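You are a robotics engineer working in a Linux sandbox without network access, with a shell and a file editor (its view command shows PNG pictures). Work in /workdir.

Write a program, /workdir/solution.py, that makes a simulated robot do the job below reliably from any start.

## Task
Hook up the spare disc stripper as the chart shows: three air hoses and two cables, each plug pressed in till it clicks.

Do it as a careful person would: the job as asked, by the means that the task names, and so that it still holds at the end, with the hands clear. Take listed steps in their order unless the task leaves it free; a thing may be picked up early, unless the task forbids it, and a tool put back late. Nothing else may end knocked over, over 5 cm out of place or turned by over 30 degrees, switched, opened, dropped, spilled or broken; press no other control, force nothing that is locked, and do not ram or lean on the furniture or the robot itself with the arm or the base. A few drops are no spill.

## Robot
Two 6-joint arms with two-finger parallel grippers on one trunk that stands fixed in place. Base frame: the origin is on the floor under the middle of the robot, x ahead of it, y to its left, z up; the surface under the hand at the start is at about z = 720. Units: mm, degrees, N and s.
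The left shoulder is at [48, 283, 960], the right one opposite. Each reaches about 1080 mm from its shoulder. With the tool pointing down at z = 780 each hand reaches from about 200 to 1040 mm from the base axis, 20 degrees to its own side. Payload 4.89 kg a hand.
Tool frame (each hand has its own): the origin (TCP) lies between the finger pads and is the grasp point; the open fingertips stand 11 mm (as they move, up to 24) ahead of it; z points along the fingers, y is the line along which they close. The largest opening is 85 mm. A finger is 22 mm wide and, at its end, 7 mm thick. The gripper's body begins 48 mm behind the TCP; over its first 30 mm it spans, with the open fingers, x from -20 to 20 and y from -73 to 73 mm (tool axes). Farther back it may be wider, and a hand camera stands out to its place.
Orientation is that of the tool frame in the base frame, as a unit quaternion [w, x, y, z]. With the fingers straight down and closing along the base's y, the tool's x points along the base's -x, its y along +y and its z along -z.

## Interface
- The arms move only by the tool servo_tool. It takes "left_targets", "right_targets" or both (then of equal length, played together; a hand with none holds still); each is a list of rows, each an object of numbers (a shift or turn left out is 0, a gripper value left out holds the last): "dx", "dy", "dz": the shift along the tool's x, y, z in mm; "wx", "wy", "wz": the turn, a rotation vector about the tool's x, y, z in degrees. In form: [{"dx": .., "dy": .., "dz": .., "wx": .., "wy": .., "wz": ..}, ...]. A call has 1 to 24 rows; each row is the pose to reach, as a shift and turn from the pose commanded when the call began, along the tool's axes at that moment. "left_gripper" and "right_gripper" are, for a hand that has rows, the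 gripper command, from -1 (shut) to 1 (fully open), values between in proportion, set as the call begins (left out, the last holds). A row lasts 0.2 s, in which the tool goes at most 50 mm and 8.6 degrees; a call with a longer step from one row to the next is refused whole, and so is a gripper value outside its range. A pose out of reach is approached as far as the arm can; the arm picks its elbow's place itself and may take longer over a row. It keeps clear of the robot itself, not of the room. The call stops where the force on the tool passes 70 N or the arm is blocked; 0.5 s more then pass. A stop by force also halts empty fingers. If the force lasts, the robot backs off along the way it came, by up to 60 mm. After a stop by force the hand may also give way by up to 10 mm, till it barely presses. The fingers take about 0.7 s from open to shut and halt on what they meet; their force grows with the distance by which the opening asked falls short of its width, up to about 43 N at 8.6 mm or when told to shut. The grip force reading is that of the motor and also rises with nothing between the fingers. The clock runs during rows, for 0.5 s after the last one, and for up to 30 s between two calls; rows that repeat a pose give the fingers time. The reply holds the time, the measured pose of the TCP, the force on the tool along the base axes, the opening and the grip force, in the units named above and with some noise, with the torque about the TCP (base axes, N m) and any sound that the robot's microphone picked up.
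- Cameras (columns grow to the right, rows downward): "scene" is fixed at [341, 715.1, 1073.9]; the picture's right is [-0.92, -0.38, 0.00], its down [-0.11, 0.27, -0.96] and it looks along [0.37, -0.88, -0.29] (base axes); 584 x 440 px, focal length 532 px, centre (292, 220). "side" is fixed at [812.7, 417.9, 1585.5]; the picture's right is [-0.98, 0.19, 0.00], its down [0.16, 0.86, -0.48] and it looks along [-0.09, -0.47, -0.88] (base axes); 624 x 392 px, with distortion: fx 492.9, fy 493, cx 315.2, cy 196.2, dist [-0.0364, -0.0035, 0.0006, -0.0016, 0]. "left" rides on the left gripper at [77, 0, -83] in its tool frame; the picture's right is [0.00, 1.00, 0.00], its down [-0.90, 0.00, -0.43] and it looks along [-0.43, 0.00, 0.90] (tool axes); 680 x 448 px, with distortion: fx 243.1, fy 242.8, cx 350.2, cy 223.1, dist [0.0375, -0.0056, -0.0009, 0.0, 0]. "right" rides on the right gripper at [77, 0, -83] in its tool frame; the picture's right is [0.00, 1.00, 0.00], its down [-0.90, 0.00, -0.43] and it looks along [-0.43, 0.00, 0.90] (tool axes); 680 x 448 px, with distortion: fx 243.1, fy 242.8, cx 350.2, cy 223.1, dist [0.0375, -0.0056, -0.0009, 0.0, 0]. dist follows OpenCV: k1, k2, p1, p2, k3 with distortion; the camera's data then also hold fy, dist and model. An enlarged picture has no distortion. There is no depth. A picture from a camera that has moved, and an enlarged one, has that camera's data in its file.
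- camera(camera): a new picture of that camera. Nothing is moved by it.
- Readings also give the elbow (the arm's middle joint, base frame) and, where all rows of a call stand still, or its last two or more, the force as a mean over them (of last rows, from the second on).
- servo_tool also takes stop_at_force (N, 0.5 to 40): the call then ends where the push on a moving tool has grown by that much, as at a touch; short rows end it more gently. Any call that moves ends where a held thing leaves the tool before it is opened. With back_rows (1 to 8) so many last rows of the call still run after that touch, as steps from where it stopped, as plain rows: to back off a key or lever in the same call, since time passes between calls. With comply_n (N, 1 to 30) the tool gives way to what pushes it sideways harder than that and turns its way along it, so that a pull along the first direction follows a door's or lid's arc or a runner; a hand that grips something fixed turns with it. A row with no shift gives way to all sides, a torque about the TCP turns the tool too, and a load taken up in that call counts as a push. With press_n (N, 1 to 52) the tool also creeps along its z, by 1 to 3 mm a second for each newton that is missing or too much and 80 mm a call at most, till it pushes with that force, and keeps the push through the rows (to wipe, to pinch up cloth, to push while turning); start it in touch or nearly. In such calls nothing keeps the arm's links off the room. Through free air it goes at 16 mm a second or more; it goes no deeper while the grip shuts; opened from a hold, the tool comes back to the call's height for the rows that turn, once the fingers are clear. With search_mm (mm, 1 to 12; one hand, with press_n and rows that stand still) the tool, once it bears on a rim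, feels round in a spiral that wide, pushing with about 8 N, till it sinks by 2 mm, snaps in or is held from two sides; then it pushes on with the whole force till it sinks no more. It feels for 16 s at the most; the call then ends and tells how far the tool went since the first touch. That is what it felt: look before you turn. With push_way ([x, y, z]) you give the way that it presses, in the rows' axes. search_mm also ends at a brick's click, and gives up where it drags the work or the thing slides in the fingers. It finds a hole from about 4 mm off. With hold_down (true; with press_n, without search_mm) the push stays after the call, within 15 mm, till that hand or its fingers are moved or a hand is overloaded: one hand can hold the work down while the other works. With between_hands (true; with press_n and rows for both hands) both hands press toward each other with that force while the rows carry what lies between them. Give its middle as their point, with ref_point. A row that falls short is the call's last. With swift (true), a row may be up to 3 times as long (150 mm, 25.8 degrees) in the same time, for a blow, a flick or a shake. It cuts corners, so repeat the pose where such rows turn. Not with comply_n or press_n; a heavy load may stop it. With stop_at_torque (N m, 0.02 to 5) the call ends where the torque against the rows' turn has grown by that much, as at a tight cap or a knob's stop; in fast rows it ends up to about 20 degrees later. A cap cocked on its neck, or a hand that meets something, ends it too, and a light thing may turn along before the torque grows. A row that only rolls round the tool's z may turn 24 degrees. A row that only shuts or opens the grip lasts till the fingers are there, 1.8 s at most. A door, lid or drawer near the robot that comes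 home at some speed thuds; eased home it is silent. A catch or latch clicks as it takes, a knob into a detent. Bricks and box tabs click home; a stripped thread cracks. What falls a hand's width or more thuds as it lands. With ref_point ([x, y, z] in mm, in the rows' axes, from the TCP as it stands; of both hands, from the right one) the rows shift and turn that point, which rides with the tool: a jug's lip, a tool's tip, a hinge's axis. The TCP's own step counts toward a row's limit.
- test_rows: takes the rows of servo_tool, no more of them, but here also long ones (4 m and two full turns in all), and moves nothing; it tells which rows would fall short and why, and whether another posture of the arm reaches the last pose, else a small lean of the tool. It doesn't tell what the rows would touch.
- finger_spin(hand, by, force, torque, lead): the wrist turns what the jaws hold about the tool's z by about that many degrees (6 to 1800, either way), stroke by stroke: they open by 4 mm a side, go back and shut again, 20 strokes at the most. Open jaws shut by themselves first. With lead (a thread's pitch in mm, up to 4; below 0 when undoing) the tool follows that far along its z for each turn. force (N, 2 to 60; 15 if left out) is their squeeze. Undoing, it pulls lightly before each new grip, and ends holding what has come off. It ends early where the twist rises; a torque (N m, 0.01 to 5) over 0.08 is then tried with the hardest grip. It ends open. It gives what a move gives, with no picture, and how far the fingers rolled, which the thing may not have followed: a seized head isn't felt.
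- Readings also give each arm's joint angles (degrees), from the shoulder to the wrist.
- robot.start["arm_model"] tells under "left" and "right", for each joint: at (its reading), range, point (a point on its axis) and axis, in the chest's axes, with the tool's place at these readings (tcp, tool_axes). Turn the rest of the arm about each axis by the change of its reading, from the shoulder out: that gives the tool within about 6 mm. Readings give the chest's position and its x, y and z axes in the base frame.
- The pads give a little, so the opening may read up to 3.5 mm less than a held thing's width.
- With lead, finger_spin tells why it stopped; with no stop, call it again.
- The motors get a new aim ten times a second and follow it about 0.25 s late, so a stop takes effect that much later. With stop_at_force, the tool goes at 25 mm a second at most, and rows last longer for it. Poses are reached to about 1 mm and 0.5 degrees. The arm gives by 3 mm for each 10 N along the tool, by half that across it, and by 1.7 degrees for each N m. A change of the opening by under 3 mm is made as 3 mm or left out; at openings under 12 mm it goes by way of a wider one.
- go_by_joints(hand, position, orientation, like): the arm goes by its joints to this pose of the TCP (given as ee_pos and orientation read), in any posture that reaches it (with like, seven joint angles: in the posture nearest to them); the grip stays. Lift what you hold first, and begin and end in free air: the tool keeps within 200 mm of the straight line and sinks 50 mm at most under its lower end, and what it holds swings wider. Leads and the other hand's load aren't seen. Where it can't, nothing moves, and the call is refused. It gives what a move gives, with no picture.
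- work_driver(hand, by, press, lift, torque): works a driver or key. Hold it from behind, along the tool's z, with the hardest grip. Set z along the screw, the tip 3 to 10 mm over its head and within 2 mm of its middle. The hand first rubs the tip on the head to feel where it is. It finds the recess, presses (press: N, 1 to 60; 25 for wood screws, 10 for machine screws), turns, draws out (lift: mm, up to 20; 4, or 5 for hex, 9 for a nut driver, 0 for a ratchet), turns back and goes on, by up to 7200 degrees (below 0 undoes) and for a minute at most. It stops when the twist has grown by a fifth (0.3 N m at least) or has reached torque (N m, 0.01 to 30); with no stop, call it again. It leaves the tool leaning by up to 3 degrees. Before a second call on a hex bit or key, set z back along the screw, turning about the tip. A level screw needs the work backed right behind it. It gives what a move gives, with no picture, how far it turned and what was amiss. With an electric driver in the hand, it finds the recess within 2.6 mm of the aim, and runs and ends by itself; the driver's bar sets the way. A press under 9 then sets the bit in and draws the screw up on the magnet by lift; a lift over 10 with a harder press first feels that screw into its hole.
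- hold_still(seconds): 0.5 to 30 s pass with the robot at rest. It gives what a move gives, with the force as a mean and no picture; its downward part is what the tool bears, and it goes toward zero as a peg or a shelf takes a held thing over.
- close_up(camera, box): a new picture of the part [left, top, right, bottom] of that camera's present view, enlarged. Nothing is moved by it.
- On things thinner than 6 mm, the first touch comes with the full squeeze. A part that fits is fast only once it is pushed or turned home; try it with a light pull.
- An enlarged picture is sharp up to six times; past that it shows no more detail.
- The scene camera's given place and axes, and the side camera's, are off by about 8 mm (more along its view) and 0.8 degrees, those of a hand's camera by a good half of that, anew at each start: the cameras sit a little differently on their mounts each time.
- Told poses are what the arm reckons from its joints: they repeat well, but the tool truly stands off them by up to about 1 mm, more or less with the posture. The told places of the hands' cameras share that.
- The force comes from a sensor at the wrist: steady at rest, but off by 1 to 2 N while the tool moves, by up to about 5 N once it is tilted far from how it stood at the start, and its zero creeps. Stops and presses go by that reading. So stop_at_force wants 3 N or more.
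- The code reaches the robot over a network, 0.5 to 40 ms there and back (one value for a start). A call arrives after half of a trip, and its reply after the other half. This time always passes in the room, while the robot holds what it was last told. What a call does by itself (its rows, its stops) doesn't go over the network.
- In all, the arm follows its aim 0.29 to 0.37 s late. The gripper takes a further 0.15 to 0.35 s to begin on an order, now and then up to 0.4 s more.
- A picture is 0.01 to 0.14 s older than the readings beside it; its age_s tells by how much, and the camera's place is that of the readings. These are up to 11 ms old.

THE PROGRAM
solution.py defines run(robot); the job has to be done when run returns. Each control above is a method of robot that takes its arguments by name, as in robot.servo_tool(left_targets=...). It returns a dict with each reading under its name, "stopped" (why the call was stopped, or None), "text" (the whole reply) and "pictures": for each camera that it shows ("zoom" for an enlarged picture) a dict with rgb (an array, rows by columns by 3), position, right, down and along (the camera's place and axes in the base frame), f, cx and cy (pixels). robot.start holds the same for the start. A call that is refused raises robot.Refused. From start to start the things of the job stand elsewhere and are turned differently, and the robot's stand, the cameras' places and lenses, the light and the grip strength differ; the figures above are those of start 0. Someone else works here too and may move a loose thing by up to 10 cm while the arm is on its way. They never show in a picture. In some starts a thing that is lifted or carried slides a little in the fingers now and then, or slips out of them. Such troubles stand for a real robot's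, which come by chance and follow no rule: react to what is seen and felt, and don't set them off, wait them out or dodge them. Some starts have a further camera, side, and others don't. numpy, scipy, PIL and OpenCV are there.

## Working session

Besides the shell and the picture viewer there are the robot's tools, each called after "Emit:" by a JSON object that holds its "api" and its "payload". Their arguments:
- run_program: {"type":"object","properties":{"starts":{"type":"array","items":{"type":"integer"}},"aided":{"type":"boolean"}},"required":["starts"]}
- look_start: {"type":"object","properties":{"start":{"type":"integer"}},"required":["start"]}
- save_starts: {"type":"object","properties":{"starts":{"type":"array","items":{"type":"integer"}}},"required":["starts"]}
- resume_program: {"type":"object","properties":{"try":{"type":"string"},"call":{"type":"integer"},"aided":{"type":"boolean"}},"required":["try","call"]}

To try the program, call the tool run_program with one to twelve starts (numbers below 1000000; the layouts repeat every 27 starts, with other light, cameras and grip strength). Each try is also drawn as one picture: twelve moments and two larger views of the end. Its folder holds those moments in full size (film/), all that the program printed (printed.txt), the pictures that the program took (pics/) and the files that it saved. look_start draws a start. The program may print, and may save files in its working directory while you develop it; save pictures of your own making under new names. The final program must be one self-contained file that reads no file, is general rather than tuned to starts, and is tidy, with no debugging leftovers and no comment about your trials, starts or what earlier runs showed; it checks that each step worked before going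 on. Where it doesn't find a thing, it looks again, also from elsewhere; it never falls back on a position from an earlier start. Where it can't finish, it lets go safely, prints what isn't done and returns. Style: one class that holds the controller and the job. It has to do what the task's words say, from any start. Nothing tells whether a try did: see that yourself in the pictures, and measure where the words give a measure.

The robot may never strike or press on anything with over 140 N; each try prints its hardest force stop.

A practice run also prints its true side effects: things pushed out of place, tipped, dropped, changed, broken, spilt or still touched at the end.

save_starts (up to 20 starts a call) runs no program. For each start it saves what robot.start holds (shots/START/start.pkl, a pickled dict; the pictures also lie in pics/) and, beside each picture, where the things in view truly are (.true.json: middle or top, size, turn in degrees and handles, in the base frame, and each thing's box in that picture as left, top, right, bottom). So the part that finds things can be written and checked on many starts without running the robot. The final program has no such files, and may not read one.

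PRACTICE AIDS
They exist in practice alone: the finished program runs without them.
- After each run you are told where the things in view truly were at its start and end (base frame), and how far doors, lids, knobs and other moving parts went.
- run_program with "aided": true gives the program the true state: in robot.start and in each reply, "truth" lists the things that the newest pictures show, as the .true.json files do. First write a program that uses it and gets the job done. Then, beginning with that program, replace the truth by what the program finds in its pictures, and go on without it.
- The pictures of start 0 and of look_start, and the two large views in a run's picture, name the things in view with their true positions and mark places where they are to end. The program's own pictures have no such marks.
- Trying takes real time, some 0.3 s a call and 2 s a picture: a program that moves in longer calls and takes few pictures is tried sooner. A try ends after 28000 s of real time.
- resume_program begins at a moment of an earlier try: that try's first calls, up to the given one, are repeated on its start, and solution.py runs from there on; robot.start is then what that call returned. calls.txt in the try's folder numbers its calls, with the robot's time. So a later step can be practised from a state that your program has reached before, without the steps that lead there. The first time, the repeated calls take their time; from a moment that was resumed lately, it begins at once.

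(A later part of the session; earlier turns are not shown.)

Emit:
{"api": "run_program", "payload": {"starts": [27,29,31,33,36,40,41,46,47,48,49,50], "aided": true}}

```text
start 27: the program ran to its end; ended at 512 s after 320 calls; force stops 0; side effects: none; picture: runs/027_start27/film.png
truly, at the start (base frame, mm): blue hose middle [590.0, 83.0, 723.0]; blue hose plug middle [598.0, 253.0, 728.0], turned -3.0 degrees; blue hose plug middle [580.0, -87.0, 728.0], turned 177.0 degrees; red hose middle [821.0, -77.0, 723.0]; red hose plug middle [800.0, 107.0, 728.0], turned 5.0 degrees; red hose plug middle [839.0, -260.0, 728.0], turned -175.0 degrees; green hose middle [881.0, 7.0, 727.0]; green hose plug middle [896.0, 172.0, 728.0], turned 164.0 degrees; green hose plug middle [968.0, -23.0, 728.0], turned 137.0 degrees; grey cable middle [827.0, -146.0, 728.0]; grey cable plug middle [880.0, 42.0, 728.0], turned 163.0 degrees; grey cable plug middle [800.0, -339.0, 728.0], turned -6.0 degrees; yellow cable middle [927.0, -6.0, 723.0]; yellow cable plug middle [944.0, 148.0, 728.0], turned 176.0 degrees; yellow cable plug middle [909.0, -160.0, 728.0], turned -166.0 degrees
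truly, at the end (base frame, mm): blue hose middle [701.0, 174.0, 791.0]; blue hose plug middle [676.0, 200.0, 757.0], turned -10.0 degrees; blue hose plug middle [698.0, 124.0, 763.0], turned 165.0 degrees; red hose middle [737.0, -17.0, 782.0]; red hose plug middle [698.0, 82.0, 763.0], turned -45.0 degrees; red hose plug middle [698.0, -82.0, 765.0], turned 165.0 degrees; green hose middle [741.0, -44.0, 801.0]; green hose plug middle [698.0, 40.0, 763.0], turned -119.0 degrees; green hose plug middle [698.0, -128.0, 765.0], turned -61.0 degrees; grey cable middle [717.0, -106.0, 855.0]; grey cable plug middle [698.0, -4.0, 763.0], turned 17.0 degrees; grey cable plug middle [698.0, -202.0, 761.0], turned -180.0 degrees; yellow cable middle [715.0, -278.0, 860.0]; yellow cable plug middle [698.0, -248.0, 762.0], turned 15.0 degrees; yellow cable plug middle [698.0, -315.0, 790.0], turned 176.0 degrees
All ten plugs are home.

start 29: the program ran to its end; ended at 662 s after 419 calls; force stops 0; side effects: none; picture: runs/027_start29/film.png
truly, at the start (base frame, mm): blue hose middle [583.0, 13.0, 723.0]; blue hose plug middle [584.0, 183.0, 728.0], turned -1.0 degrees; blue hose plug middle [582.0, -157.0, 728.0], turned 180.0 degrees; red hose middle [790.0, -70.0, 723.0]; red hose plug middle [773.0, 113.0, 728.0], turned 1.0 degrees; red hose plug middle [806.0, -252.0, 728.0], turned -179.0 degrees; green hose middle [818.0, 74.0, 723.0]; green hose plug middle [821.0, 246.0, 728.0], turned 159.0 degrees; green hose plug middle [851.0, -103.0, 728.0], turned 3.0 degrees; grey cable middle [798.0, 71.0, 728.0]; grey cable plug middle [874.0, 249.0, 728.0], turned 150.0 degrees; grey cable plug middle [773.0, -121.0, 728.0], turned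 -2.0 degrees; yellow cable middle [959.0, 84.0, 723.0]; yellow cable plug middle [957.0, 239.0, 728.0], turned -177.0 degrees; yellow cable plug middle [961.0, -71.0, 728.0], turned -8.0 degrees
truly, at the end (base frame, mm): blue hose middle [664.0, 187.0, 774.0]; blue hose plug middle [698.0, 174.0, 763.0], turned 4.0 degrees; blue hose plug middle [676.0, 250.0, 757.0], turned 150.0 degrees; red hose middle [730.0, 35.0, 773.0]; red hose plug middle [698.0, 132.0, 763.0], turned -76.0 degrees; red hose plug middle [698.0, -32.0, 765.0], turned 165.0 degrees; green hose middle [738.0, 15.0, 774.0]; green hose plug middle [698.0, 90.0, 763.0], turned 1.0 degrees; green hose plug middle [698.0, -78.0, 765.0], turned 168.0 degrees; grey cable middle [712.0, -46.0, 854.0]; grey cable plug middle [698.0, 46.0, 763.0], turned -137.0 degrees; grey cable plug middle [698.0, -152.0, 761.0], turned -15.0 degrees; yellow cable middle [712.0, -230.0, 861.0]; yellow cable plug middle [698.0, -198.0, 761.0], turned -56.0 degrees; yellow cable plug middle [698.0, -265.0, 790.0], turned 165.0 degrees
All ten plugs are home.

start 31: the program ran to its end; ended at 528 s after 318 calls; force stops 0; side effects: none; picture: runs/027_start31/film.png
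truly, at the start (base frame, mm): blue hose middle [587.0, 29.0, 723.0]; blue hose plug middle [581.0, 198.0, 728.0], turned 2.0 degrees; blue hose plug middle [593.0, -141.0, 728.0], turned -178.0 degrees; red hose middle [805.0, -88.0, 723.0]; red hose plug middle [776.0, 95.0, 728.0], turned -172.0 degrees; red hose plug middle [838.0, -270.0, 728.0], turned 9.0 degrees; green hose middle [807.0, 34.0, 724.0]; green hose plug middle [825.0, 217.0, 728.0], turned 173.0 degrees; green hose plug middle [778.0, -147.0, 728.0], turned -26.0 degrees; grey cable middle [884.0, -88.0, 723.0]; grey cable plug middle [872.0, 106.0, 728.0], turned -175.0 degrees; grey cable plug middle [896.0, -283.0, 728.0], turned -171.0 degrees; yellow cable middle [913.0, -18.0, 723.0]; yellow cable plug middle [909.0, 137.0, 728.0], turned -176.0 degrees; yellow cable plug middle [917.0, -173.0, 728.0], turned -8.0 degrees
truly, at the end (base frame, mm): blue hose middle [665.0, 137.0, 775.0]; blue hose plug middle [698.0, 124.0, 763.0], turned 0.0 degrees; blue hose plug middle [676.0, 200.0, 757.0], turned 157.0 degrees; red hose middle [744.0, -7.0, 782.0]; red hose plug middle [698.0, 82.0, 763.0], turned -14.0 degrees; red hose plug middle [698.0, -82.0, 765.0], turned -164.0 degrees; green hose middle [740.0, -41.0, 791.0]; green hose plug middle [698.0, 40.0, 763.0], turned -75.0 degrees; green hose plug middle [698.0, -128.0, 765.0], turned -86.0 degrees; grey cable middle [718.0, -107.0, 855.0]; grey cable plug middle [698.0, -4.0, 763.0], turned 18.0 degrees; grey cable plug middle [698.0, -202.0, 761.0], turned -180.0 degrees; yellow cable middle [678.0, -253.0, 810.0]; yellow cable plug middle [698.0, -315.0, 790.0], turned -4.0 degrees; yellow cable plug middle [698.0,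 -248.0, 761.0], turned -109.0 degrees
All ten plugs are home.

start 33: the program ran to its end; ended at 553 s after 338 calls; force stops 0; side effects: none; picture: runs/027_start33/film.png
truly, at the start (base frame, mm): blue hose middle [581.0, -160.0, 723.0]; blue hose plug middle [579.0, 10.0, 728.0], turned 0.0 degrees; blue hose plug middle [583.0, -330.0, 728.0], turned -179.0 degrees; red hose middle [802.0, -51.0, 725.0]; red hose plug middle [812.0, 133.0, 728.0], turned 176.0 degrees; red hose plug middle [789.0, -235.0, 728.0], turned -10.0 degrees; green hose middle [785.0, 31.0, 723.0]; green hose plug middle [812.0, 206.0, 728.0], turned 156.0 degrees; green hose plug middle [775.0, -149.0, 728.0], turned -10.0 degrees; grey cable middle [842.0, -137.0, 724.0]; grey cable plug middle [884.0, 53.0, 728.0], turned -24.0 degrees; grey cable plug middle [799.0, -327.0, 728.0], turned 168.0 degrees; yellow cable middle [886.0, -26.0, 723.0]; yellow cable plug middle [858.0, 126.0, 728.0], turned -164.0 degrees; yellow cable plug middle [914.0, -179.0, 728.0], turned -161.0 degrees
truly, at the end (base frame, mm): blue hose middle [680.0, 70.0, 783.0]; blue hose plug middle [698.0, 74.0, 763.0], turned 8.0 degrees; blue hose plug middle [676.0, 150.0, 757.0], turned 168.0 degrees; red hose middle [741.0, -62.0, 781.0]; red hose plug middle [698.0, 32.0, 763.0], turned -15.0 degrees; red hose plug middle [698.0, -132.0, 765.0], turned -179.0 degrees; green hose middle [743.0, -102.0, 790.0]; green hose plug middle [698.0, -10.0, 763.0], turned -4.0 degrees; green hose plug middle [698.0, -178.0, 765.0], turned 163.0 degrees; grey cable middle [723.0, -154.0, 853.0]; grey cable plug middle [698.0, -54.0, 763.0], turned 30.0 degrees; grey cable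 plug middle [698.0, -252.0, 761.0], turned 179.0 degrees; yellow cable middle [713.0, -327.0, 860.0]; yellow cable plug middle [698.0, -298.0, 761.0], turned 17.0 degrees; yellow cable plug middle [698.0, -365.0, 790.0], turned -179.0 degrees
All ten plugs are home.

start 36: the program ran to its end; ended at 705 s after 437 calls; force stops 0; side effects: none; picture: runs/027_start36/film.png
truly, at the start (base frame, mm): blue hose middle [592.0, 68.0, 723.0]; blue hose plug middle [602.0, 238.0, 728.0], turned -4.0 degrees; blue hose plug middle [581.0, -102.0, 728.0], turned 177.0 degrees; red hose middle [791.0, 99.0, 723.0]; red hose plug middle [783.0, 284.0, 728.0], turned -177.0 degrees; red hose plug middle [799.0, -86.0, 728.0], turned -23.0 degrees; green hose middle [826.0, 194.0, 723.0]; green hose plug middle [869.0, 374.0, 728.0], turned 167.0 degrees; green hose plug middle [785.0, 14.0, 728.0], turned -24.0 degrees; grey cable middle [917.0, 30.0, 726.0]; grey cable plug middle [991.0, 209.0, 728.0], turned 155.0 degrees; grey cable plug middle [881.0, -161.0, 728.0], turned -8.0 degrees; yellow cable middle [923.0, 135.0, 724.0]; yellow cable plug middle [902.0, 288.0, 728.0], turned -173.0 degrees; yellow cable plug middle [961.0, -15.0, 728.0], turned 15.0 degrees
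truly, at the end (base frame, mm): blue hose middle [726.0, 255.0, 781.0]; blue hose plug middle [676.0, 300.0, 757.0], turned -38.0 degrees; blue hose plug middle [698.0, 224.0, 763.0], turned 178.0 degrees; red hose middle [736.0, 103.0, 766.0]; red hose plug middle [698.0, 182.0, 763.0], turned -2.0 degrees; red hose plug middle [698.0, 18.0, 765.0], turned 165.0 degrees; green hose middle [696.0, 75.0, 784.0]; green hose plug middle [698.0, -28.0, 765.0], turned 14.0 degrees; green hose plug middle [698.0, 140.0, 763.0], turned 16.0 degrees; grey cable middle [714.0, -12.0, 856.0]; grey cable plug middle [698.0, 96.0, 763.0], turned -19.0 degrees; grey cable plug middle [698.0, -102.0, 761.0], turned -167.0 degrees; yellow cable middle [713.0, -179.0, 860.0]; yellow cable plug middle [698.0, -148.0, 761.0], turned -68.0 degrees; yellow cable plug middle [698.0, -215.0, 790.0], turned -178.0 degrees
All ten plugs are home.

start 40: the program ran to its end; ended at 765 s after 444 calls; force stops 0; side effects: none; picture: runs/027_start40/film.png
truly, at the start (base frame, mm): blue hose middle [569.0, 41.0, 723.0]; blue hose plug middle [564.0, 210.0, 728.0], turned 1.0 degrees; blue hose plug middle [572.0, -129.0, 728.0], turned -178.0 degrees; red hose middle [795.0, 20.0, 723.0]; red hose plug middle [775.0, 205.0, 728.0], turned -94.0 degrees; red hose plug middle [803.0, -166.0, 728.0], turned -2.0 degrees; green hose middle [885.0, -80.0, 723.0]; green hose plug middle [843.0, 101.0, 728.0], turned -64.0 degrees; green hose plug middle [920.0, -263.0, 728.0], turned 4.0 degrees; grey cable middle [842.0, -108.0, 727.0]; grey cable plug middle [903.0, -217.0, 728.0], turned -1.0 degrees; grey cable plug middle [774.0, -206.0, 728.0], turned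 3.0 degrees; yellow cable middle [886.0, 39.0, 723.0]; yellow cable plug middle [868.0, 193.0, 728.0], turned 5.0 degrees; yellow cable plug middle [914.0, -114.0, 728.0], turned 15.0 degrees
truly, at the end (base frame, mm): blue hose middle [682.0, 120.0, 783.0]; blue hose plug middle [698.0, 124.0, 763.0], turned 1.0 degrees; blue hose plug middle [676.0, 200.0, 757.0], turned 165.0 degrees; red hose middle [727.0, -5.0, 770.0]; red hose plug middle [698.0, 82.0, 763.0], turned -56.0 degrees; red hose plug middle [698.0, -82.0, 765.0], turned 171.0 degrees; green hose middle [711.0, -42.0, 783.0]; green hose plug middle [698.0, 40.0, 763.0], turned 3.0 degrees; green hose plug middle [698.0, -128.0, 765.0], turned 133.0 degrees; grey cable middle [718.0, -76.0, 787.0]; grey cable plug middle [698.0, -202.0, 761.0], turned 118.0 degrees; grey cable plug middle [698.0, -4.0, 763.0], turned 165.0 degrees; yellow cable middle [707.0, -279.0, 862.0]; yellow cable plug middle [698.0, -248.0, 761.0], turned -2.0 degrees; yellow cable plug middle [698.0, -315.0, 790.0], turned -117.0 degrees
All ten plugs are home.

start 41: the program ran to its end; ended at 634 s after 378 calls; force stops 0; side effects: none; picture: runs/027_start41/film.png
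truly, at the start (base frame, mm): blue hose middle [584.0, 38.0, 723.0]; blue hose plug middle [578.0, 208.0, 728.0], turned 2.0 degrees; blue hose plug middle [591.0, -132.0, 728.0], turned -178.0 degrees; red hose middle [781.0, 8.0, 723.0]; red hose plug middle [780.0, 194.0, 728.0], turned -178.0 degrees; red hose plug middle [779.0, -177.0, 728.0], turned 0.0 degrees; green hose middle [876.0, 23.0, 723.0]; green hose plug middle [847.0, 202.0, 728.0], turned -176.0 degrees; green hose plug middle [961.0, -140.0, 728.0], turned 37.0 degrees; grey cable middle [857.0, -43.0, 726.0]; grey cable plug middle [884.0, 150.0, 728.0], turned 175.0 degrees; grey cable plug middle [839.0, -238.0, 728.0], turned -4.0 degrees; yellow cable middle [916.0, 105.0, 723.0]; yellow cable plug middle [902.0, 259.0, 728.0], turned -172.0 degrees; yellow cable plug middle [931.0, -50.0, 728.0], turned -8.0 degrees
truly, at the end (base frame, mm): blue hose middle [681.0, 169.0, 783.0]; blue hose plug middle [698.0, 174.0, 763.0], turned 3.0 degrees; blue hose plug middle [676.0, 250.0, 757.0], turned 165.0 degrees; red hose middle [734.0, 30.0, 787.0]; red hose plug middle [698.0, 132.0, 763.0], turned -74.0 degrees; red hose plug middle [698.0, -32.0, 765.0], turned -165.0 degrees; green hose middle [746.0, -6.0, 821.0]; green hose plug middle [698.0, 90.0, 763.0], turned -45.0 degrees; green hose plug middle [698.0, -78.0, 765.0], turned -166.0 degrees; grey cable middle [740.0, -64.0, 835.0]; grey cable plug middle [698.0, 46.0, 763.0], turned -61.0 degrees; grey cable plug middle [698.0, -152.0, 761.0], turned -150.0 degrees; yellow cable middle [712.0, -229.0, 861.0]; yellow cable plug middle [698.0, -198.0, 761.0], turned -64.0 degrees; yellow cable plug middle [698.0, -265.0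, 790.0], turned -177.0 degrees
All ten plugs are home.

start 46: the program ran to its end; ended at 552 s after 343 calls; force stops 0; side effects: none; picture: runs/027_start46/film.png
truly, at the start (base frame, mm): blue hose middle [571.0, -17.0, 723.0]; blue hose plug middle [553.0, 152.0, 728.0], turned 6.0 degrees; blue hose plug middle [588.0, -186.0, 728.0], turned -174.0 degrees; red hose middle [798.0, -41.0, 723.0]; red hose plug middle [798.0, 145.0, 728.0], turned -1.0 degrees; red hose plug middle [794.0, -225.0, 728.0], turned 177.0 degrees; green hose middle [878.0, 64.0, 723.0]; green hose plug middle [894.0, 247.0, 728.0], turned 177.0 degrees; green hose plug middle [860.0, -119.0, 728.0], turned -1.0 degrees; grey cable middle [852.0, -115.0, 723.0]; grey cable plug middle [858.0, 80.0, 728.0], turned -8.0 degrees; grey cable plug middle [843.0, -309.0, 728.0], turned 178.0 degrees; yellow cable middle [893.0, -64.0, 728.0]; yellow cable plug middle [930.0, 85.0, 728.0], turned 176.0 degrees; yellow cable plug middle [809.0, -188.0, 733.0], turned -53.0 degrees
truly, at the end (base frame, mm): blue hose middle [682.0, 172.0, 782.0]; blue hose plug middle [698.0, 174.0, 763.0], turned 2.0 degrees; blue hose plug middle [676.0, 250.0, 757.0], turned -166.0 degrees; red hose middle [744.0, 41.0, 785.0]; red hose plug middle [698.0, 132.0, 763.0], turned -2.0 degrees; red hose plug middle [698.0, -32.0, 765.0], turned 165.0 degrees; green hose middle [744.0, -2.0, 793.0]; green hose plug middle [698.0, 90.0, 763.0], turned 3.0 degrees; green hose plug middle [698.0, -78.0, 765.0], turned 164.0 degrees; grey cable middle [750.0, -53.0, 803.0]; grey cable plug middle [698.0, 46.0, 763.0], turned 17.0 degrees; grey cable plug middle [698.0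, -152.0, 761.0], turned -179.0 degrees; yellow cable middle [695.0, -263.0, 808.0]; yellow cable plug middle [698.0, -265.0, 790.0], turned 158.0 degrees; yellow cable plug middle [698.0, -198.0, 761.0], turned 129.0 degrees
All ten plugs are home.

start 47: the program ran to its end; ended at 609 s after 383 calls; force stops 0; side effects: none; picture: runs/027_start47/film.png
truly, at the start (base frame, mm): blue hose middle [575.0, -106.0, 723.0]; blue hose plug middle [589.0, 64.0, 728.0], turned -5.0 degrees; blue hose plug middle [561.0, -275.0, 728.0], turned 175.0 degrees; red hose middle [813.0, -168.0, 723.0]; red hose plug middle [813.0, 17.0, 728.0], turned -180.0 degrees; red hose plug middle [813.0, -353.0, 728.0], turned -1.0 degrees; green hose middle [782.0, 34.0, 723.0]; green hose plug middle [787.0, 219.0, 728.0], turned 179.0 degrees; green hose plug middle [777.0, -150.0, 728.0], turned 179.0 degrees; grey cable middle [938.0, -162.0, 723.0]; grey cable plug middle [966.0, 26.0, 728.0], turned -21.0 degrees; grey cable plug middle [960.0, -355.0, 728.0], turned -166.0 degrees; yellow cable middle [873.0, -39.0, 723.0]; yellow cable plug middle [880.0, 116.0, 728.0], turned 180.0 degrees; yellow cable plug middle [865.0, -194.0, 728.0], turned -178.0 degrees
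truly, at the end (base frame, mm): blue hose middle [695.0, 71.0, 782.0]; blue hose plug middle [698.0, 74.0, 763.0], turned 0.0 degrees; blue hose plug middle [676.0, 150.0, 757.0], turned 165.0 degrees; red hose middle [738.0, -59.0, 778.0]; red hose plug middle [698.0, 32.0, 763.0], turned -15.0 degrees; red hose plug middle [698.0, -132.0, 765.0], turned -178.0 degrees; green hose middle [738.0, -101.0, 787.0]; green hose plug middle [698.0, -10.0, 763.0], turned 0.0 degrees; green hose plug middle [698.0, -178.0, 765.0], turned 135.0 degrees; grey cable middle [719.0, -158.0, 854.0]; grey cable plug middle [698.0, -54.0, 763.0], turned 16.0 degrees; grey cable plug middle [698.0, -252.0, 762.0], turned 178.0 degrees; yellow cable middle [721.0, -332.0, 856.0]; yellow cable plug middle [698.0, -298.0, 761.0], turned -71.0 degrees; yellow cable plug middle [698.0, -365.0, 790.0], turned 179.0 degrees
All ten plugs are home.

start 48: the program ran to its end; ended at 685 s after 418 calls; force stops 0; side effects: none; picture: runs/027_start48/film.png
truly, at the start (base frame, mm): blue hose middle [567.0, -44.0, 723.0]; blue hose plug middle [576.0, 126.0, 728.0], turned -3.0 degrees; blue hose plug middle [557.0, -213.0, 728.0], turned 177.0 degrees; red hose middle [798.0, -19.0, 724.0]; red hose plug middle [806.0, 165.0, 728.0], turned 175.0 degrees; red hose plug middle [796.0, -203.0, 728.0], turned -2.0 degrees; green hose middle [828.0, 50.0, 723.0]; green hose plug middle [843.0, 232.0, 728.0], turned 176.0 degrees; green hose plug middle [777.0, -119.0, 728.0], turned -18.0 degrees; grey cable middle [875.0, 24.0, 723.0]; grey cable plug middle [885.0, 219.0, 728.0], turned 179.0 degrees; grey cable plug middle [865.0, -171.0, 728.0], turned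 -178.0 degrees; yellow cable middle [930.0, 8.0, 723.0]; yellow cable plug middle [931.0, 163.0, 728.0], turned -178.0 degrees; yellow cable plug middle [930.0, -147.0, 728.0], turned -9.0 degrees
truly, at the end (base frame, mm): blue hose middle [665.0, 187.0, 777.0]; blue hose plug middle [698.0, 174.0, 763.0], turned 0.0 degrees; blue hose plug middle [676.0, 250.0, 757.0], turned 164.0 degrees; red hose middle [742.0, 41.0, 783.0]; red hose plug middle [698.0, 132.0, 763.0], turned -17.0 degrees; red hose plug middle [698.0, -32.0, 765.0], turned -165.0 degrees; green hose middle [739.0, 12.0, 788.0]; green hose plug middle [698.0, 90.0, 763.0], turned -70.0 degrees; green hose plug middle [698.0, -78.0, 765.0], turned -44.0 degrees; grey cable middle [716.0, -62.0, 855.0]; grey cable plug middle [698.0, 46.0, 763.0], turned -1.0 degrees; grey cable plug middle [698.0, -152.0, 761.0], turned 164.0 degrees; yellow cable middle [717.0, -229.0, 858.0]; yellow cable plug middle [698.0, -198.0, 761.0], turned -96.0 degrees; yellow cable plug middle [698.0, -265.0, 790.0], turned -166.0 degrees
All ten plugs are home.

start 49: the program ran to its end; ended at 518 s after 322 calls; force stops 0; side effects: none; picture: runs/027_start49/film.png
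truly, at the start (base frame, mm): blue hose middle [580.0, -67.0, 723.0]; blue hose plug middle [579.0, 103.0, 728.0], turned 0.0 degrees; blue hose plug middle [581.0, -237.0, 728.0], turned -179.0 degrees; red hose middle [789.0, -6.0, 723.0]; red hose plug middle [791.0, 179.0, 728.0], turned 180.0 degrees; red hose plug middle [787.0, -191.0, 728.0], turned -2.0 degrees; green hose middle [829.0, 123.0, 723.0]; green hose plug middle [822.0, 308.0, 728.0], turned -177.0 degrees; green hose plug middle [835.0, -61.0, 728.0], turned -177.0 degrees; grey cable middle [852.0, -21.0, 723.0]; grey cable plug middle [863.0, 174.0, 728.0], turned 178.0 degrees; grey cable plug middle [839.0, -215.0, 728.0], turned -179.0 degrees; yellow cable middle [918.0, 29.0, 723.0]; yellow cable plug middle [908.0, 184.0, 728.0], turned -174.0 degrees; yellow cable plug middle [928.0, -125.0, 728.0], turned -5.0 degrees
truly, at the end (base frame, mm): blue hose middle [664.0, 188.0, 774.0]; blue hose plug middle [698.0, 174.0, 763.0], turned 3.0 degrees; blue hose plug middle [676.0, 250.0, 757.0], turned 150.0 degrees; red hose middle [745.0, 44.0, 788.0]; red hose plug middle [698.0, 132.0, 763.0], turned 11.0 degrees; red hose plug middle [698.0, -32.0, 765.0], turned -180.0 degrees; green hose middle [747.0, 2.0, 795.0]; green hose plug middle [698.0, 90.0, 763.0], turned 7.0 degrees; green hose plug middle [698.0, -78.0, 765.0], turned 173.0 degrees; grey cable middle [718.0, -56.0, 855.0]; grey cable plug middle [698.0, 46.0, 763.0], turned 16.0 degrees; grey cable plug middle [698.0, -152.0, 761.0], turned -178.0 degrees; yellow cable middle [719.0, -230.0, 857.0]; yellow cable plug middle [698.0, -198.0, 761.0], turned -82.0 degrees; yellow cable plug middle [698.0, -265.0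, 790.0], turned -175.0 degrees
All ten plugs are home.

start 50: the program ran to its end; ended at 652 s after 409 calls; force stops 0; side effects: none; picture: runs/027_start50/film.png
truly, at the start (base frame, mm): blue hose middle [581.0, -21.0, 723.0]; blue hose plug middle [564.0, 149.0, 728.0], turned 5.0 degrees; blue hose plug middle [596.0, -190.0, 728.0], turned -174.0 degrees; red hose middle [786.0, -64.0, 723.0]; red hose plug middle [789.0, 121.0, 728.0], turned 179.0 degrees; red hose plug middle [783.0, -249.0, 728.0], turned -2.0 degrees; green hose middle [830.0, -133.0, 723.0]; green hose plug middle [819.0, 52.0, 728.0], turned -176.0 degrees; green hose plug middle [840.0, -318.0, 728.0], turned -176.0 degrees; grey cable middle [875.0, -43.0, 723.0]; grey cable plug middle [862.0, 151.0, 728.0], turned -175.0 degrees; grey cable plug middle [887.0, -238.0, 728.0], turned -171.0 degrees; yellow cable middle [923.0, 94.0, 723.0]; yellow cable plug middle [924.0, 249.0, 728.0], turned -178.0 degrees; yellow cable plug middle [923.0, -61.0, 728.0], turned -9.0 degrees
truly, at the end (base frame, mm): blue hose middle [656.0, 132.0, 779.0]; blue hose plug middle [698.0, 124.0, 763.0], turned 3.0 degrees; blue hose plug middle [676.0, 200.0, 757.0], turned 77.0 degrees; red hose middle [738.0, -8.0, 780.0]; red hose plug middle [698.0, 82.0, 763.0], turned -1.0 degrees; red hose plug middle [698.0, -82.0, 765.0], turned 155.0 degrees; green hose middle [745.0, -57.0, 791.0]; green hose plug middle [698.0, 40.0, 763.0], turned -10.0 degrees; green hose plug middle [698.0, -128.0, 765.0], turned 165.0 degrees; grey cable middle [708.0, -107.0, 857.0]; grey cable plug middle [698.0, -4.0, 763.0], turned 16.0 degrees; grey cable plug middle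 [698.0, -202.0, 761.0], turned -168.0 degrees; yellow cable middle [709.0, -280.0, 861.0]; yellow cable plug middle [698.0, -315.0, 790.0], turned 34.0 degrees; yellow cable plug middle [698.0, -248.0, 761.0], turned 180.0 degrees
All ten plugs are home.
```

```bash
cd /workdir && mkdir -p src_027 && cp src/* src_027/ && python3 hic.py 027_start27 027_start29 027_start31 027_start33 027_start36 027_start40
```

```text
== 027_start27
[376 c239] find_plugs yellow 2 ['[ 905.8 -164.7 727.9] h-97 e0' '[972.2 137.5 727.9] h75 e0'] TRUE [([972 138 728] -33 90) ([906 -166 728] -180 90)] 
[376 c239] plan_plugging None 
[376 c239] plan_shifting right [ 905.8 -164.7 727.9] h-97 e0 -> None held [11.6 0. 17.5] lean 90 wrist [0 0 1] open 22 cost 31 
[512 c320] END [] real 626
== 027_start29
[68 c51] find_plugs blue 1 ['[603.5 -88.4 727.9] h-100 e0'] TRUE [([698 174 763] 4 1) ([603 -88 728] 171 89)] 
[68 c51] plan_plugging None 
[68 c51] plan_shifting left [603.5 -88.4 727.9] h-100 e0 -> None held [11.6 0. 21.5] lean 90 wrist [-0.09 0.02 1] open 22 cost 67 
[186 c123] plan_plugging left [782.4 136. 727.9] h102 e0 -> A held [ 3.7 0. 26.9] lean 53 wrist [0 0 1] open 22 cost 13 
[198 c129] pick False open 22.5 
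[208 c137] find_plugs red 1 ['[777.1 142.4 727.9] h96 e0'] TRUE [([777 142 728] -174 90) ([698 -32 765] 165 0)] 
[208 c137] plan_plugging None 
[208 c137] plan_shifting left [777.1 142.4 727.9] h96 e0 -> None held [11.6 0. 21.5] lean 90 wrist [0.09 0.01 1] open 22 cost 83 
[385 c253] find_plugs grey 2 ['[1016.4 281.4 727.9] h39 e0'] TRUE [([1016 281 728] 130 90) ([729 18 734] -48 90)] 
[385 c253] find_plugs grey 2 ['[1016.4 281.4 727.9] h39 e0'] TRUE [([1016 281 728] 130 90) ([729 18 734] -48 90)] 
[385 c253] plan_plugging None 
[385 c253] plan_drawing left [1016.4 281.4 727.9] h39 e0 -> None held [11.6 0. 21.5] lean 90 wrist [-0.13 0.16 0.98] open 22 cost 39 aim [898.7 511.5 728.5] 
[525 c337] find_plugs yellow 2 ['[ 943.7 -100.9 727.9] h-103 e0' '[982.5 205.7 727.9] h91 e0'] TRUE [([982 206 728] -176 90) ([943 -101 728] -14 90)] 
[525 c337] plan_plugging None 
[525 c337] plan_shifting right [ 943.7 -100.9 727.9] h-103 e0 -> None held [11.1 0. 17.2] lean 105 wrist [0 0 1] open 22 cost 44 
[662 c419] END [] real 858
== 027_start31
[69 c50] find_plugs blue 1 ['[ 599.9 -134.8 727.9] h-104 e-0'] TRUE [([698 124 763] 0 0) ([600 -135 728] 166 90)] 
[69 c50] plan_plugging None 
[69 c50] plan_shifting right [ 599.9 -134.8 727.9] h-104 e-0 -> None held [11.6 0. 21.5] lean 90 wrist [-0 -0 1] open 22 cost 59 
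[528 c318] END [] real 701
== 027_start33
[248 c166] find_plugs green 1 ['[ 773.5 -264.5 727.9] h-90 e0'] TRUE [([698 -10 763] -4 0) ([774 -264 728] 180 90)] 
[248 c166] plan_plugging None 
[248 c166] plan_shifting right [ 773.5 -264.5 727.9] h-90 e0 -> None held [11.6 0. 21.5] lean 90 wrist [0 0 1] open 22 cost 41 
[281 c185] plan_plugging right [ 897.8 -220.3 727.9] h-44 e0 -> OPEN held [ 1.7 0. 27.5] lean 45 wrist [0 0 1] open 22 cost 69 
[291 c188] pick False open 22.4 
[553 c338] END [] real 735
== 027_start36
[107 c76] find_plugs red 2 ['[799.3 -85.8 727.9] h-87 e0' '[782.8 284.2 727.9] h93 e0'] TRUE [([783 284 728] -177 90) ([799 -86 728] -23 90)] 
[107 c76] plan_plugging None 
[107 c76] plan_shifting right [799.3 -85.8 727.9] h-87 e0 -> None held [11.6 0. 17.5] lean 90 wrist [0 0 1] open 22 cost 8 
[182 c122] find_plugs red 1 ['[804.2 -63.9 727.9] h-79 e0'] TRUE [([698 182 763] -2 1) ([804 -64 728] 10 90)] 
[182 c122] plan_plugging None 
[182 c122] plan_shifting right [804.2 -63.9 727.9] h-79 e0 -> None held [11.6 0. 17.5] lean 90 wrist [0 0 1] open 22 cost 18 
[182 c122] plan_plugging None 
[191 c125] pick False open 22.8 
[202 c133] find_plugs red 1 ['[774.4 -74.3 727.9] h-92 e0'] TRUE [([698 182 763] -2 0) ([774 -74 728] -3 90)] 
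[202 c133] plan_plugging None 
[202 c133] plan_shifting right [774.4 -74.3 727.9] h-92 e0 -> None held [11.6 0. 21.5] lean 90 wrist [0 0 1] open 22 cost 31 
[290 c184] servo left {'stop_at_force': 6} [773.1 64.3 755] [-1.3 1.1 3.1] open 22.1 row 6 (left hand)F; the c []
[296 c189] servo left {} [795.7 67.8 850] [-1 1.4 0.9] open 0 row 6 (left hand): the held thing left the tool []
[314 c210] find_plugs green 2 ['[945. 358.1 727.9] h48 e0'] TRUE [([944 357 728] -42 90) ([752 54 734] -172 90)] 
[314 c210] plan_drawing left [945. 358.1 727.9] h48 e0 -> None held [-11.6 0. 17.5] lean -90 wrist [0 0 1] open 22 cost 9 aim [898.9 588.1 728.4] 
[411 c264] servo left {} [812.3 143.6 791.5] [1.4 -1.2 -1.2] open 0 row 5 (left hand): the held thing left the tool []
[396 c256] plan_plugging left [825.7 156.9 727.9] h45 e0 -> B held [ 3.7 0. 26.9] lean 53 wrist [0 0 1] open 22 cost 2 
[413 c264] pick False open 0 
[473 c301] find_plugs grey 2 ['[ 881.1 -141. 727.9] h-108 e0' '[987.6 234.5 727.9] h78 e0'] TRUE [([987 235 728] 168 90) ([881 -141 728] -18 90)] 
[473 c301] plan_plugging None 
[473 c301] plan_shifting right [ 881.1 -141. 727.9] h-108 e0 -> None held [11.6 0. 17.5] lean 90 wrist [0 0 1] open 22 cost 17 
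[705 c437] END [] real 1001
== 027_start40
[166 c107] servo right {'stop_at_force': 6} [828.4 74.7 759.2] [3.1 1.1 0.5] open 21.6 row 5 (right hand)F; the []
[156 c102] plan_plugging right [823.2 95. 727.9] h104 e0 -> A held [ 1.7 0. 27.5] lean 45 wrist [0 0 1] open 22 cost 73 
[167 c108] pick False open 21.6 
[178 c116] find_plugs red 1 ['[823.3 95. 727.9] h104 e0'] TRUE [([823 95 728] -166 90) ([698 -82 765] 170 0)] 
[178 c116] plan_plugging None 
[178 c116] plan_shifting left [823.3 95. 727.9] h104 e0 -> None held [11.6 0. 17.5] lean 90 wrist [0 -0 1] open 22 cost 166 
[188 c121] servo left {'stop_at_force': 6} [826.8 84.1 759.6] [-1.5 -0.1 1.9] open 22.1 row 5 (left hand)F; the c []
[178 c116] plan_plugging None 
[190 c122] pick False open 22.1 
[200 c130] find_plugs red 1 ['[824.1 95.1 727.9] h105 e0'] TRUE [([824 95 728] -165 90) ([698 -82 765] 170 0)] 
[200 c130] plan_plugging None 
[200 c130] plan_shifting None 
[203 c133] plan_tugging left [831.8 33. 723.4] h90 e-2 -> None held [11.6 0. 23.2] lean 90 wrist [0 0.04 1] open 28 cost 42 
[280 c175] find_plugs green 2 ['[811.6 94.3 727.9] h122 e0' '[ 949.6 -246.7 727.9] h-82 e0'] TRUE [([811 94 728] 27 90) ([950 -247 728] 7 90)] 
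[280 c175] plan_plugging None 
[280 c175] plan_shifting None 
[283 c178] plan_tugging left [828.6 67.6 729.1] h117 e12 -> None held [11.6 0. 23.2] lean 90 wrist [0.09 -0.19 0.98] open 28 cost 33 
[371 c225] servo right {'stop_at_force': 6} [917.1 -86.3 758.5] [-0.4 -1.1 3.1] open 22.4 row 5 (right hand)F; the []
[360 c220] plan_plugging right [ 927.6 -103.4 727.9] h-56 e0 -> OPEN held [ 1.7 0. 27.5] lean 45 wrist [0 0 1] open 22 cost 97 
[372 c226] pick False open 22.4 
[384 c234] find_plugs green 1 ['[ 927.6 -103.1 727.9] h-56 e0'] TRUE [([698 40 763] 3 1) ([928 -103 728] -140 89)] 
[384 c234] plan_plugging None 
[384 c234] plan_shifting right [ 927.6 -103.1 727.9] h-56 e0 -> None held [11.1 0. 23.2] lean 75 wrist [0 0 1] open 22 cost 184 
[396 c239] servo right {'stop_at_force': 6} [918.7 -89 760.3] [-0.6 -0.8 2.4] open 22.4 row 5 (right hand)F; the []
[384 c234] plan_plugging None 
[397 c240] pick False open 22.4 
[409 c248] find_plugs green 1 ['[ 932.6 -104.2 727.9] h-55 e0'] TRUE [([698 40 763] 3 1) ([933 -104 728] -145 90)] 
[409 c248] plan_plugging None 
[409 c248] plan_shifting None 
[412 c251] plan_tugging right [908.2 -64.3 725. ] h-61 e7 -> None held [11.6 0. 23.2] lean 90 wrist [-0.06 0.11 0.99] open 17 cost 58 
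[422 c254] servo right {'stop_at_force': 9} [900.7 -50.4 753.3] [-0.1 0.2 0] open 17.1 row 13 (right hand)F; the []
[440 c264] find_plugs green 1 ['[ 935. -104.3 727.9] h-55 e0'] TRUE [([698 40 763] 3 1) ([935 -105 728] -138 88)] 
[440 c264] plan_plugging None 
[440 c264] plan_shifting None 
[443 c267] plan_tugging right [875.3 -11.9 724.6] h-35 e0 -> None held [11.6 0. 23.2] lean 90 wrist [-0 0 1] open 28 cost 66 
[674 c390] plan_shifting right [ 917.9 -182.6 729.7] h12 e-22 -> None held [-5.4 0. 25.9] lean -60 wrist [0.37 0.08 0.92] open 22 cost 30 
[765 c444] END [] real 1044
```

```bash
cd /workdir && python3 hic.py 027_start41 027_start46 027_start47 027_start48 027_start49 027_start50
```

```text
== 027_start41
[111 c77] find_plugs red 2 ['[778.7 193.4 727.9] h92 e0' '[ 778.2 -177. 727.9] h-90 e0'] TRUE [([780 194 728] -178 90) ([779 -177 728] 0 90)] 
[111 c77] plan_plugging None 
[111 c77] plan_shifting right [ 778.2 -177. 727.9] h-90 e0 -> None held [11.6 0. 21.5] lean 90 wrist [0 0 1] open 22 cost 30 
[190 c123] find_plugs red 1 ['[774.6 149.4 727.9] h82 e0'] TRUE [([776 150 728] 172 90) ([698 -32 765] -165 1)] 
[190 c123] plan_plugging None 
[190 c123] plan_shifting left [774.6 149.4 727.9] h82 e0 -> None held [11.6 0. 21.5] lean 90 wrist [0 0 1] open 22 cost 36 
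[312 c194] find_plugs green 1 ['[775.4 145.3 727.9] h109 e0'] TRUE [([776 145 728] -162 90) ([698 -78 765] -166 0)] 
[312 c194] plan_plugging None 
[312 c194] plan_shifting left [775.4 145.3 727.9] h109 e0 -> None held [11.6 0. 21.5] lean 90 wrist [0 0 1] open 22 cost 89 
[322 c199] servo left {'stop_at_force': 6} [780.4 133 759] [0 0.2 0.7] open 22 row 6 (left hand)F; the c []
[312 c194] plan_plugging None 
[323 c200] pick False open 22 
[334 c207] find_plugs green 1 ['[773.6 145.1 727.9] h105 e0'] TRUE [([774 146 728] -165 90) ([698 -78 765] -166 0)] 
[334 c207] plan_plugging None 
[334 c207] plan_shifting left [773.6 145.1 727.9] h105 e0 -> None held [11.6 0. 21.5] lean 90 wrist [0 0 1] open 22 cost 205 
[343 c212] servo left {'stop_at_force': 6} [778 134.5 758.6] [-0.1 0.6 1.2] open 21.6 row 6 (left hand)F; the c []
[334 c207] plan_plugging None 
[345 c213] pick False open 21.6 
[356 c220] find_plugs green 1 ['[773.6 145.1 727.9] h105 e0'] TRUE [([774 146 728] -165 90) ([698 -78 765] -166 0)] 
[356 c220] plan_plugging None 
[356 c220] plan_shifting None 
[358 c223] plan_tugging left [785.5 99.1 727.7] h95 e-1 -> None held [11.6 0. 23.2] lean 90 wrist [-0 0.02 1] open 28 cost 55 
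[634 c378] END [] real 752
== 027_start46
[250 c161] servo right {'stop_at_force': 6} [855.3 -73.5 749.5] [-0.7 1.4 2.5] open 22.1 row 6 (right hand)F; the []
[376 c237] plan_plugging right [ 771.1 -154.8 734.6] h-96 e-34 -> EYE held [ 1.7 0. 27.5] lean 45 wrist [-0.05 -0.55 0.83] open 22 cost 14 
[390 c243] pick False open 22.1 
[456 c287] find_plugs yellow 1 ['[ 684.1 -123.6 759.9] h88 e-10'] TRUE [([698 -265 790] 158 1) ([684 -124 759] 5 79)] 
[456 c287] plan_plugging None 
[456 c287] plan_shifting right [ 684.1 -123.6 759.9] h88 e-10 -> None held [ 4.9 0. 25.7] lean 75 wrist [0.01 0.17 0.99] open 22 cost 181 
[552 c343] END [] real 832
== 027_start47
[206 c149] insert False off [-0.1 0.3 3.1] 
[218 c154] sweep (-22 28) 
[243 c177] find_plugs green 2 ['[ 776.2 -150.7 727.9] h-86 e0' '[780.9 221.9 727.9] h89 e0'] TRUE [([781 222 728] -179 90) ([776 -150 728] 4 90)] 
[243 c177] plan_plugging None 
[243 c177] plan_shifting left [780.9 221.9 727.9] h89 e0 -> None held [13.4 0. 18.7] lean 105 wrist [0 0 1] open 22 cost 20 
[320 c223] find_plugs green 1 ['[ 773.5 -150.9 727.9] h-97 e0'] TRUE [([698 -10 763] 0 0) ([773 -151 728] 172 90)] 
[320 c223] plan_plugging None 
[320 c223] plan_shifting None 
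[324 c226] plan_tugging right [ 778. -119.8 728.1] h-108 e5 -> None held [11.6 0. 23.2] lean 90 wrist [0.03 0.08 1] open 28 cost 35 
[332 c229] servo right {'stop_at_force': 9} [783 -107.1 750.2] [-0.2 0.3 1.1] open 27.6 row 14 (right hand)F; the []
[609 c383] END [] real 722
== 027_start48
[67 c50] find_plugs blue 1 ['[601.3 -91.1 727.9] h-109 e0'] TRUE [([698 174 763] 0 1) ([601 -92 728] 162 90)] 
[67 c50] plan_plugging None 
[67 c50] plan_shifting left [601.3 -91.1 727.9] h-109 e0 -> None held [11.6 0. 21.5] lean 90 wrist [0 0 1] open 22 cost 62 
[194 c127] servo left {'stop_at_force': 6} [809.3 209.2 759.6] [-0.9 -0.8 1.3] open 22 row 4 (left hand)F; the c []
[184 c122] plan_plugging left [808.1 228.7 727.9] h92 e-0 -> A held [ 1.7 0. 27.5] lean 45 wrist [-0 0 1] open 22 cost 62 
[195 c128] pick False open 22 
[206 c135] find_plugs red 1 ['[807.9 229.1 727.9] h91 e0'] TRUE [([808 228 728] -179 90) ([698 -32 765] -165 0)] 
[206 c135] plan_plugging None 
[206 c135] plan_shifting left [807.9 229.1 727.9] h91 e0 -> None held [11.6 0. 17.5] lean 90 wrist [0 0 1] open 22 cost 170 
[217 c140] servo left {'stop_at_force': 6} [808.7 217.3 759.1] [-0.5 -0.4 0.3] open 22 row 5 (left hand)F; the c []
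[206 c135] plan_plugging None 
[218 c141] pick False open 22 
[230 c148] find_plugs red 1 ['[807.7 229. 727.9] h91 e0'] TRUE [([808 228 728] -179 90) ([698 -32 765] -165 0)] 
[230 c148] plan_plugging None 
[230 c148] plan_shifting None 
[233 c151] plan_tugging left [809.3 197.4 728.3] h81 e2 -> None held [11.6 0. 23.2] lean 90 wrist [-0.01 -0.04 1] open 28 cost 44 
[307 c193] plan_plugging left [783.5 230.1 727.9] h91 e0 -> B held [ 0.3 0. 28.9] lean 45 wrist [-0.09 -0 1] open 22 cost 26 
[316 c196] pick False open 21.6 
[327 c205] find_plugs green 2 ['[783.4 230.3 727.9] h91 e0' '[ 784.1 -138.7 727.9] h-93 e0'] TRUE [([784 230 728] 179 89) ([784 -139 728] -4 90)] 
[327 c205] plan_plugging None 
[327 c205] plan_shifting right [ 784.1 -138.7 727.9] h-93 e0 -> None held [11.6 0. 17.5] lean 90 wrist [0 0 1] open 22 cost 8 
[543 c334] find_plugs yellow 2 ['[930.2 163.2 727.9] h90 e0' '[ 930.3 -146.6 727.9] h-90 e0'] TRUE [([931 163 728] -178 90) ([930 -147 728] -9 90)] 
[543 c334] plan_plugging None 
[543 c334] plan_shifting left [930.2 163.2 727.9] h90 e0 -> None held [11.6 0. 17.5] lean 90 wrist [0 -0 1] open 22 cost 29 
[607 c367] look_in_hand [ 2.1 0.6 26.8] lean 64.1 open 15.2 base [ 696.8 -264.2 823.5] tilt 18.2 TRUE [([804 -175 728] -170 88) ([697 -265 823] -166 18)] 
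[685 c418] END [] real 810
== 027_start49
[68 c50] find_plugs blue 1 ['[603.5 -88.8 727.9] h-102 e0'] TRUE [([698 174 763] 3 1) ([603 -89 728] 169 89)] 
[68 c50] plan_plugging None 
[68 c50] plan_shifting left [603.5 -88.8 727.9] h-102 e0 -> None held [11.6 0. 21.5] lean 90 wrist [0 0 1] open 22 cost 62 
[282 c179] servo right {'stop_at_force': 6} [828 -142.3 748.9] [-0.7 0.4 1.5] open 22.4 row 6 (right hand)F; the []
[299 c189] servo right {'press_n': 9} [678.2 -77.9 790.9] [-1.5 0 1.2] open 15.2 row 3 (right hand): it sank and bears again or is held from two sides; the com []
[518 c322] END [] real 629
== 027_start50
[79 c77] find_plugs blue 1 [] TRUE [([698 124 763] 3 0) ([491 85 649] 165 6)] 
[79 c77] find_plugs blue 1 [] TRUE [([698 124 763] 3 0) ([491 85 649] 165 6)] 
[79 c77] plan_plugging None 
[79 c77] plan_shifting None 
[79 c77] plan_tugging left [512.7 86.7 738.2] h172 e-19 -> None held [11.5 0. 12. ] lean 90 wrist [-0.33 0.05 0.94] open 28 cost 47 
[194 c143] find_plugs red 1 ['[ 774.1 -206.8 727.9] h-84 e0'] TRUE [([698 82 763] -1 0) ([774 -207 728] -174 90)] 
[194 c143] plan_plugging None 
[194 c143] plan_shifting right [ 774.1 -206.8 727.9] h-84 e0 -> None held [11.6 0. 21.5] lean 90 wrist [0 0 1] open 22 cost 47 
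[208 c151] servo right {} [772.4 -194.4 794.7] [0.8 -0.5 -0.5] open 0 row 5 (right hand): the held thing left the tool []
[194 c143] plan_plugging None 
[210 c151] pick False open 0 
[221 c159] find_plugs red 1 ['[ 774.7 -213.2 727.9] h-82 e0'] TRUE [([698 82 763] -1 0) ([775 -214 728] -172 90)] 
[221 c159] plan_plugging None 
[221 c159] plan_shifting right [ 774.7 -213.2 727.9] h-82 e0 -> None held [11.6 0. 21.5] lean 90 wrist [0 0 1] open 22 cost 87 
[342 c230] find_plugs green 1 ['[ 773.9 -241.7 727.9] h-90 e0'] TRUE [([698 40 763] -10 0) ([774 -243 728] 0 90)] 
[342 c230] plan_plugging None 
[342 c230] plan_shifting right [ 773.9 -241.7 727.9] h-90 e0 -> None held [11.6 0. 21.5] lean 90 wrist [0 0 1] open 22 cost 31 
[557 c355] plan_shifting right [831. -91.2 729.2] h91 e-16 -> None held [-11.6 0. 17.5] lean -90 wrist [-0 0.27 0.96] open 22 cost 32 
[652 c409] END [] real 771
```

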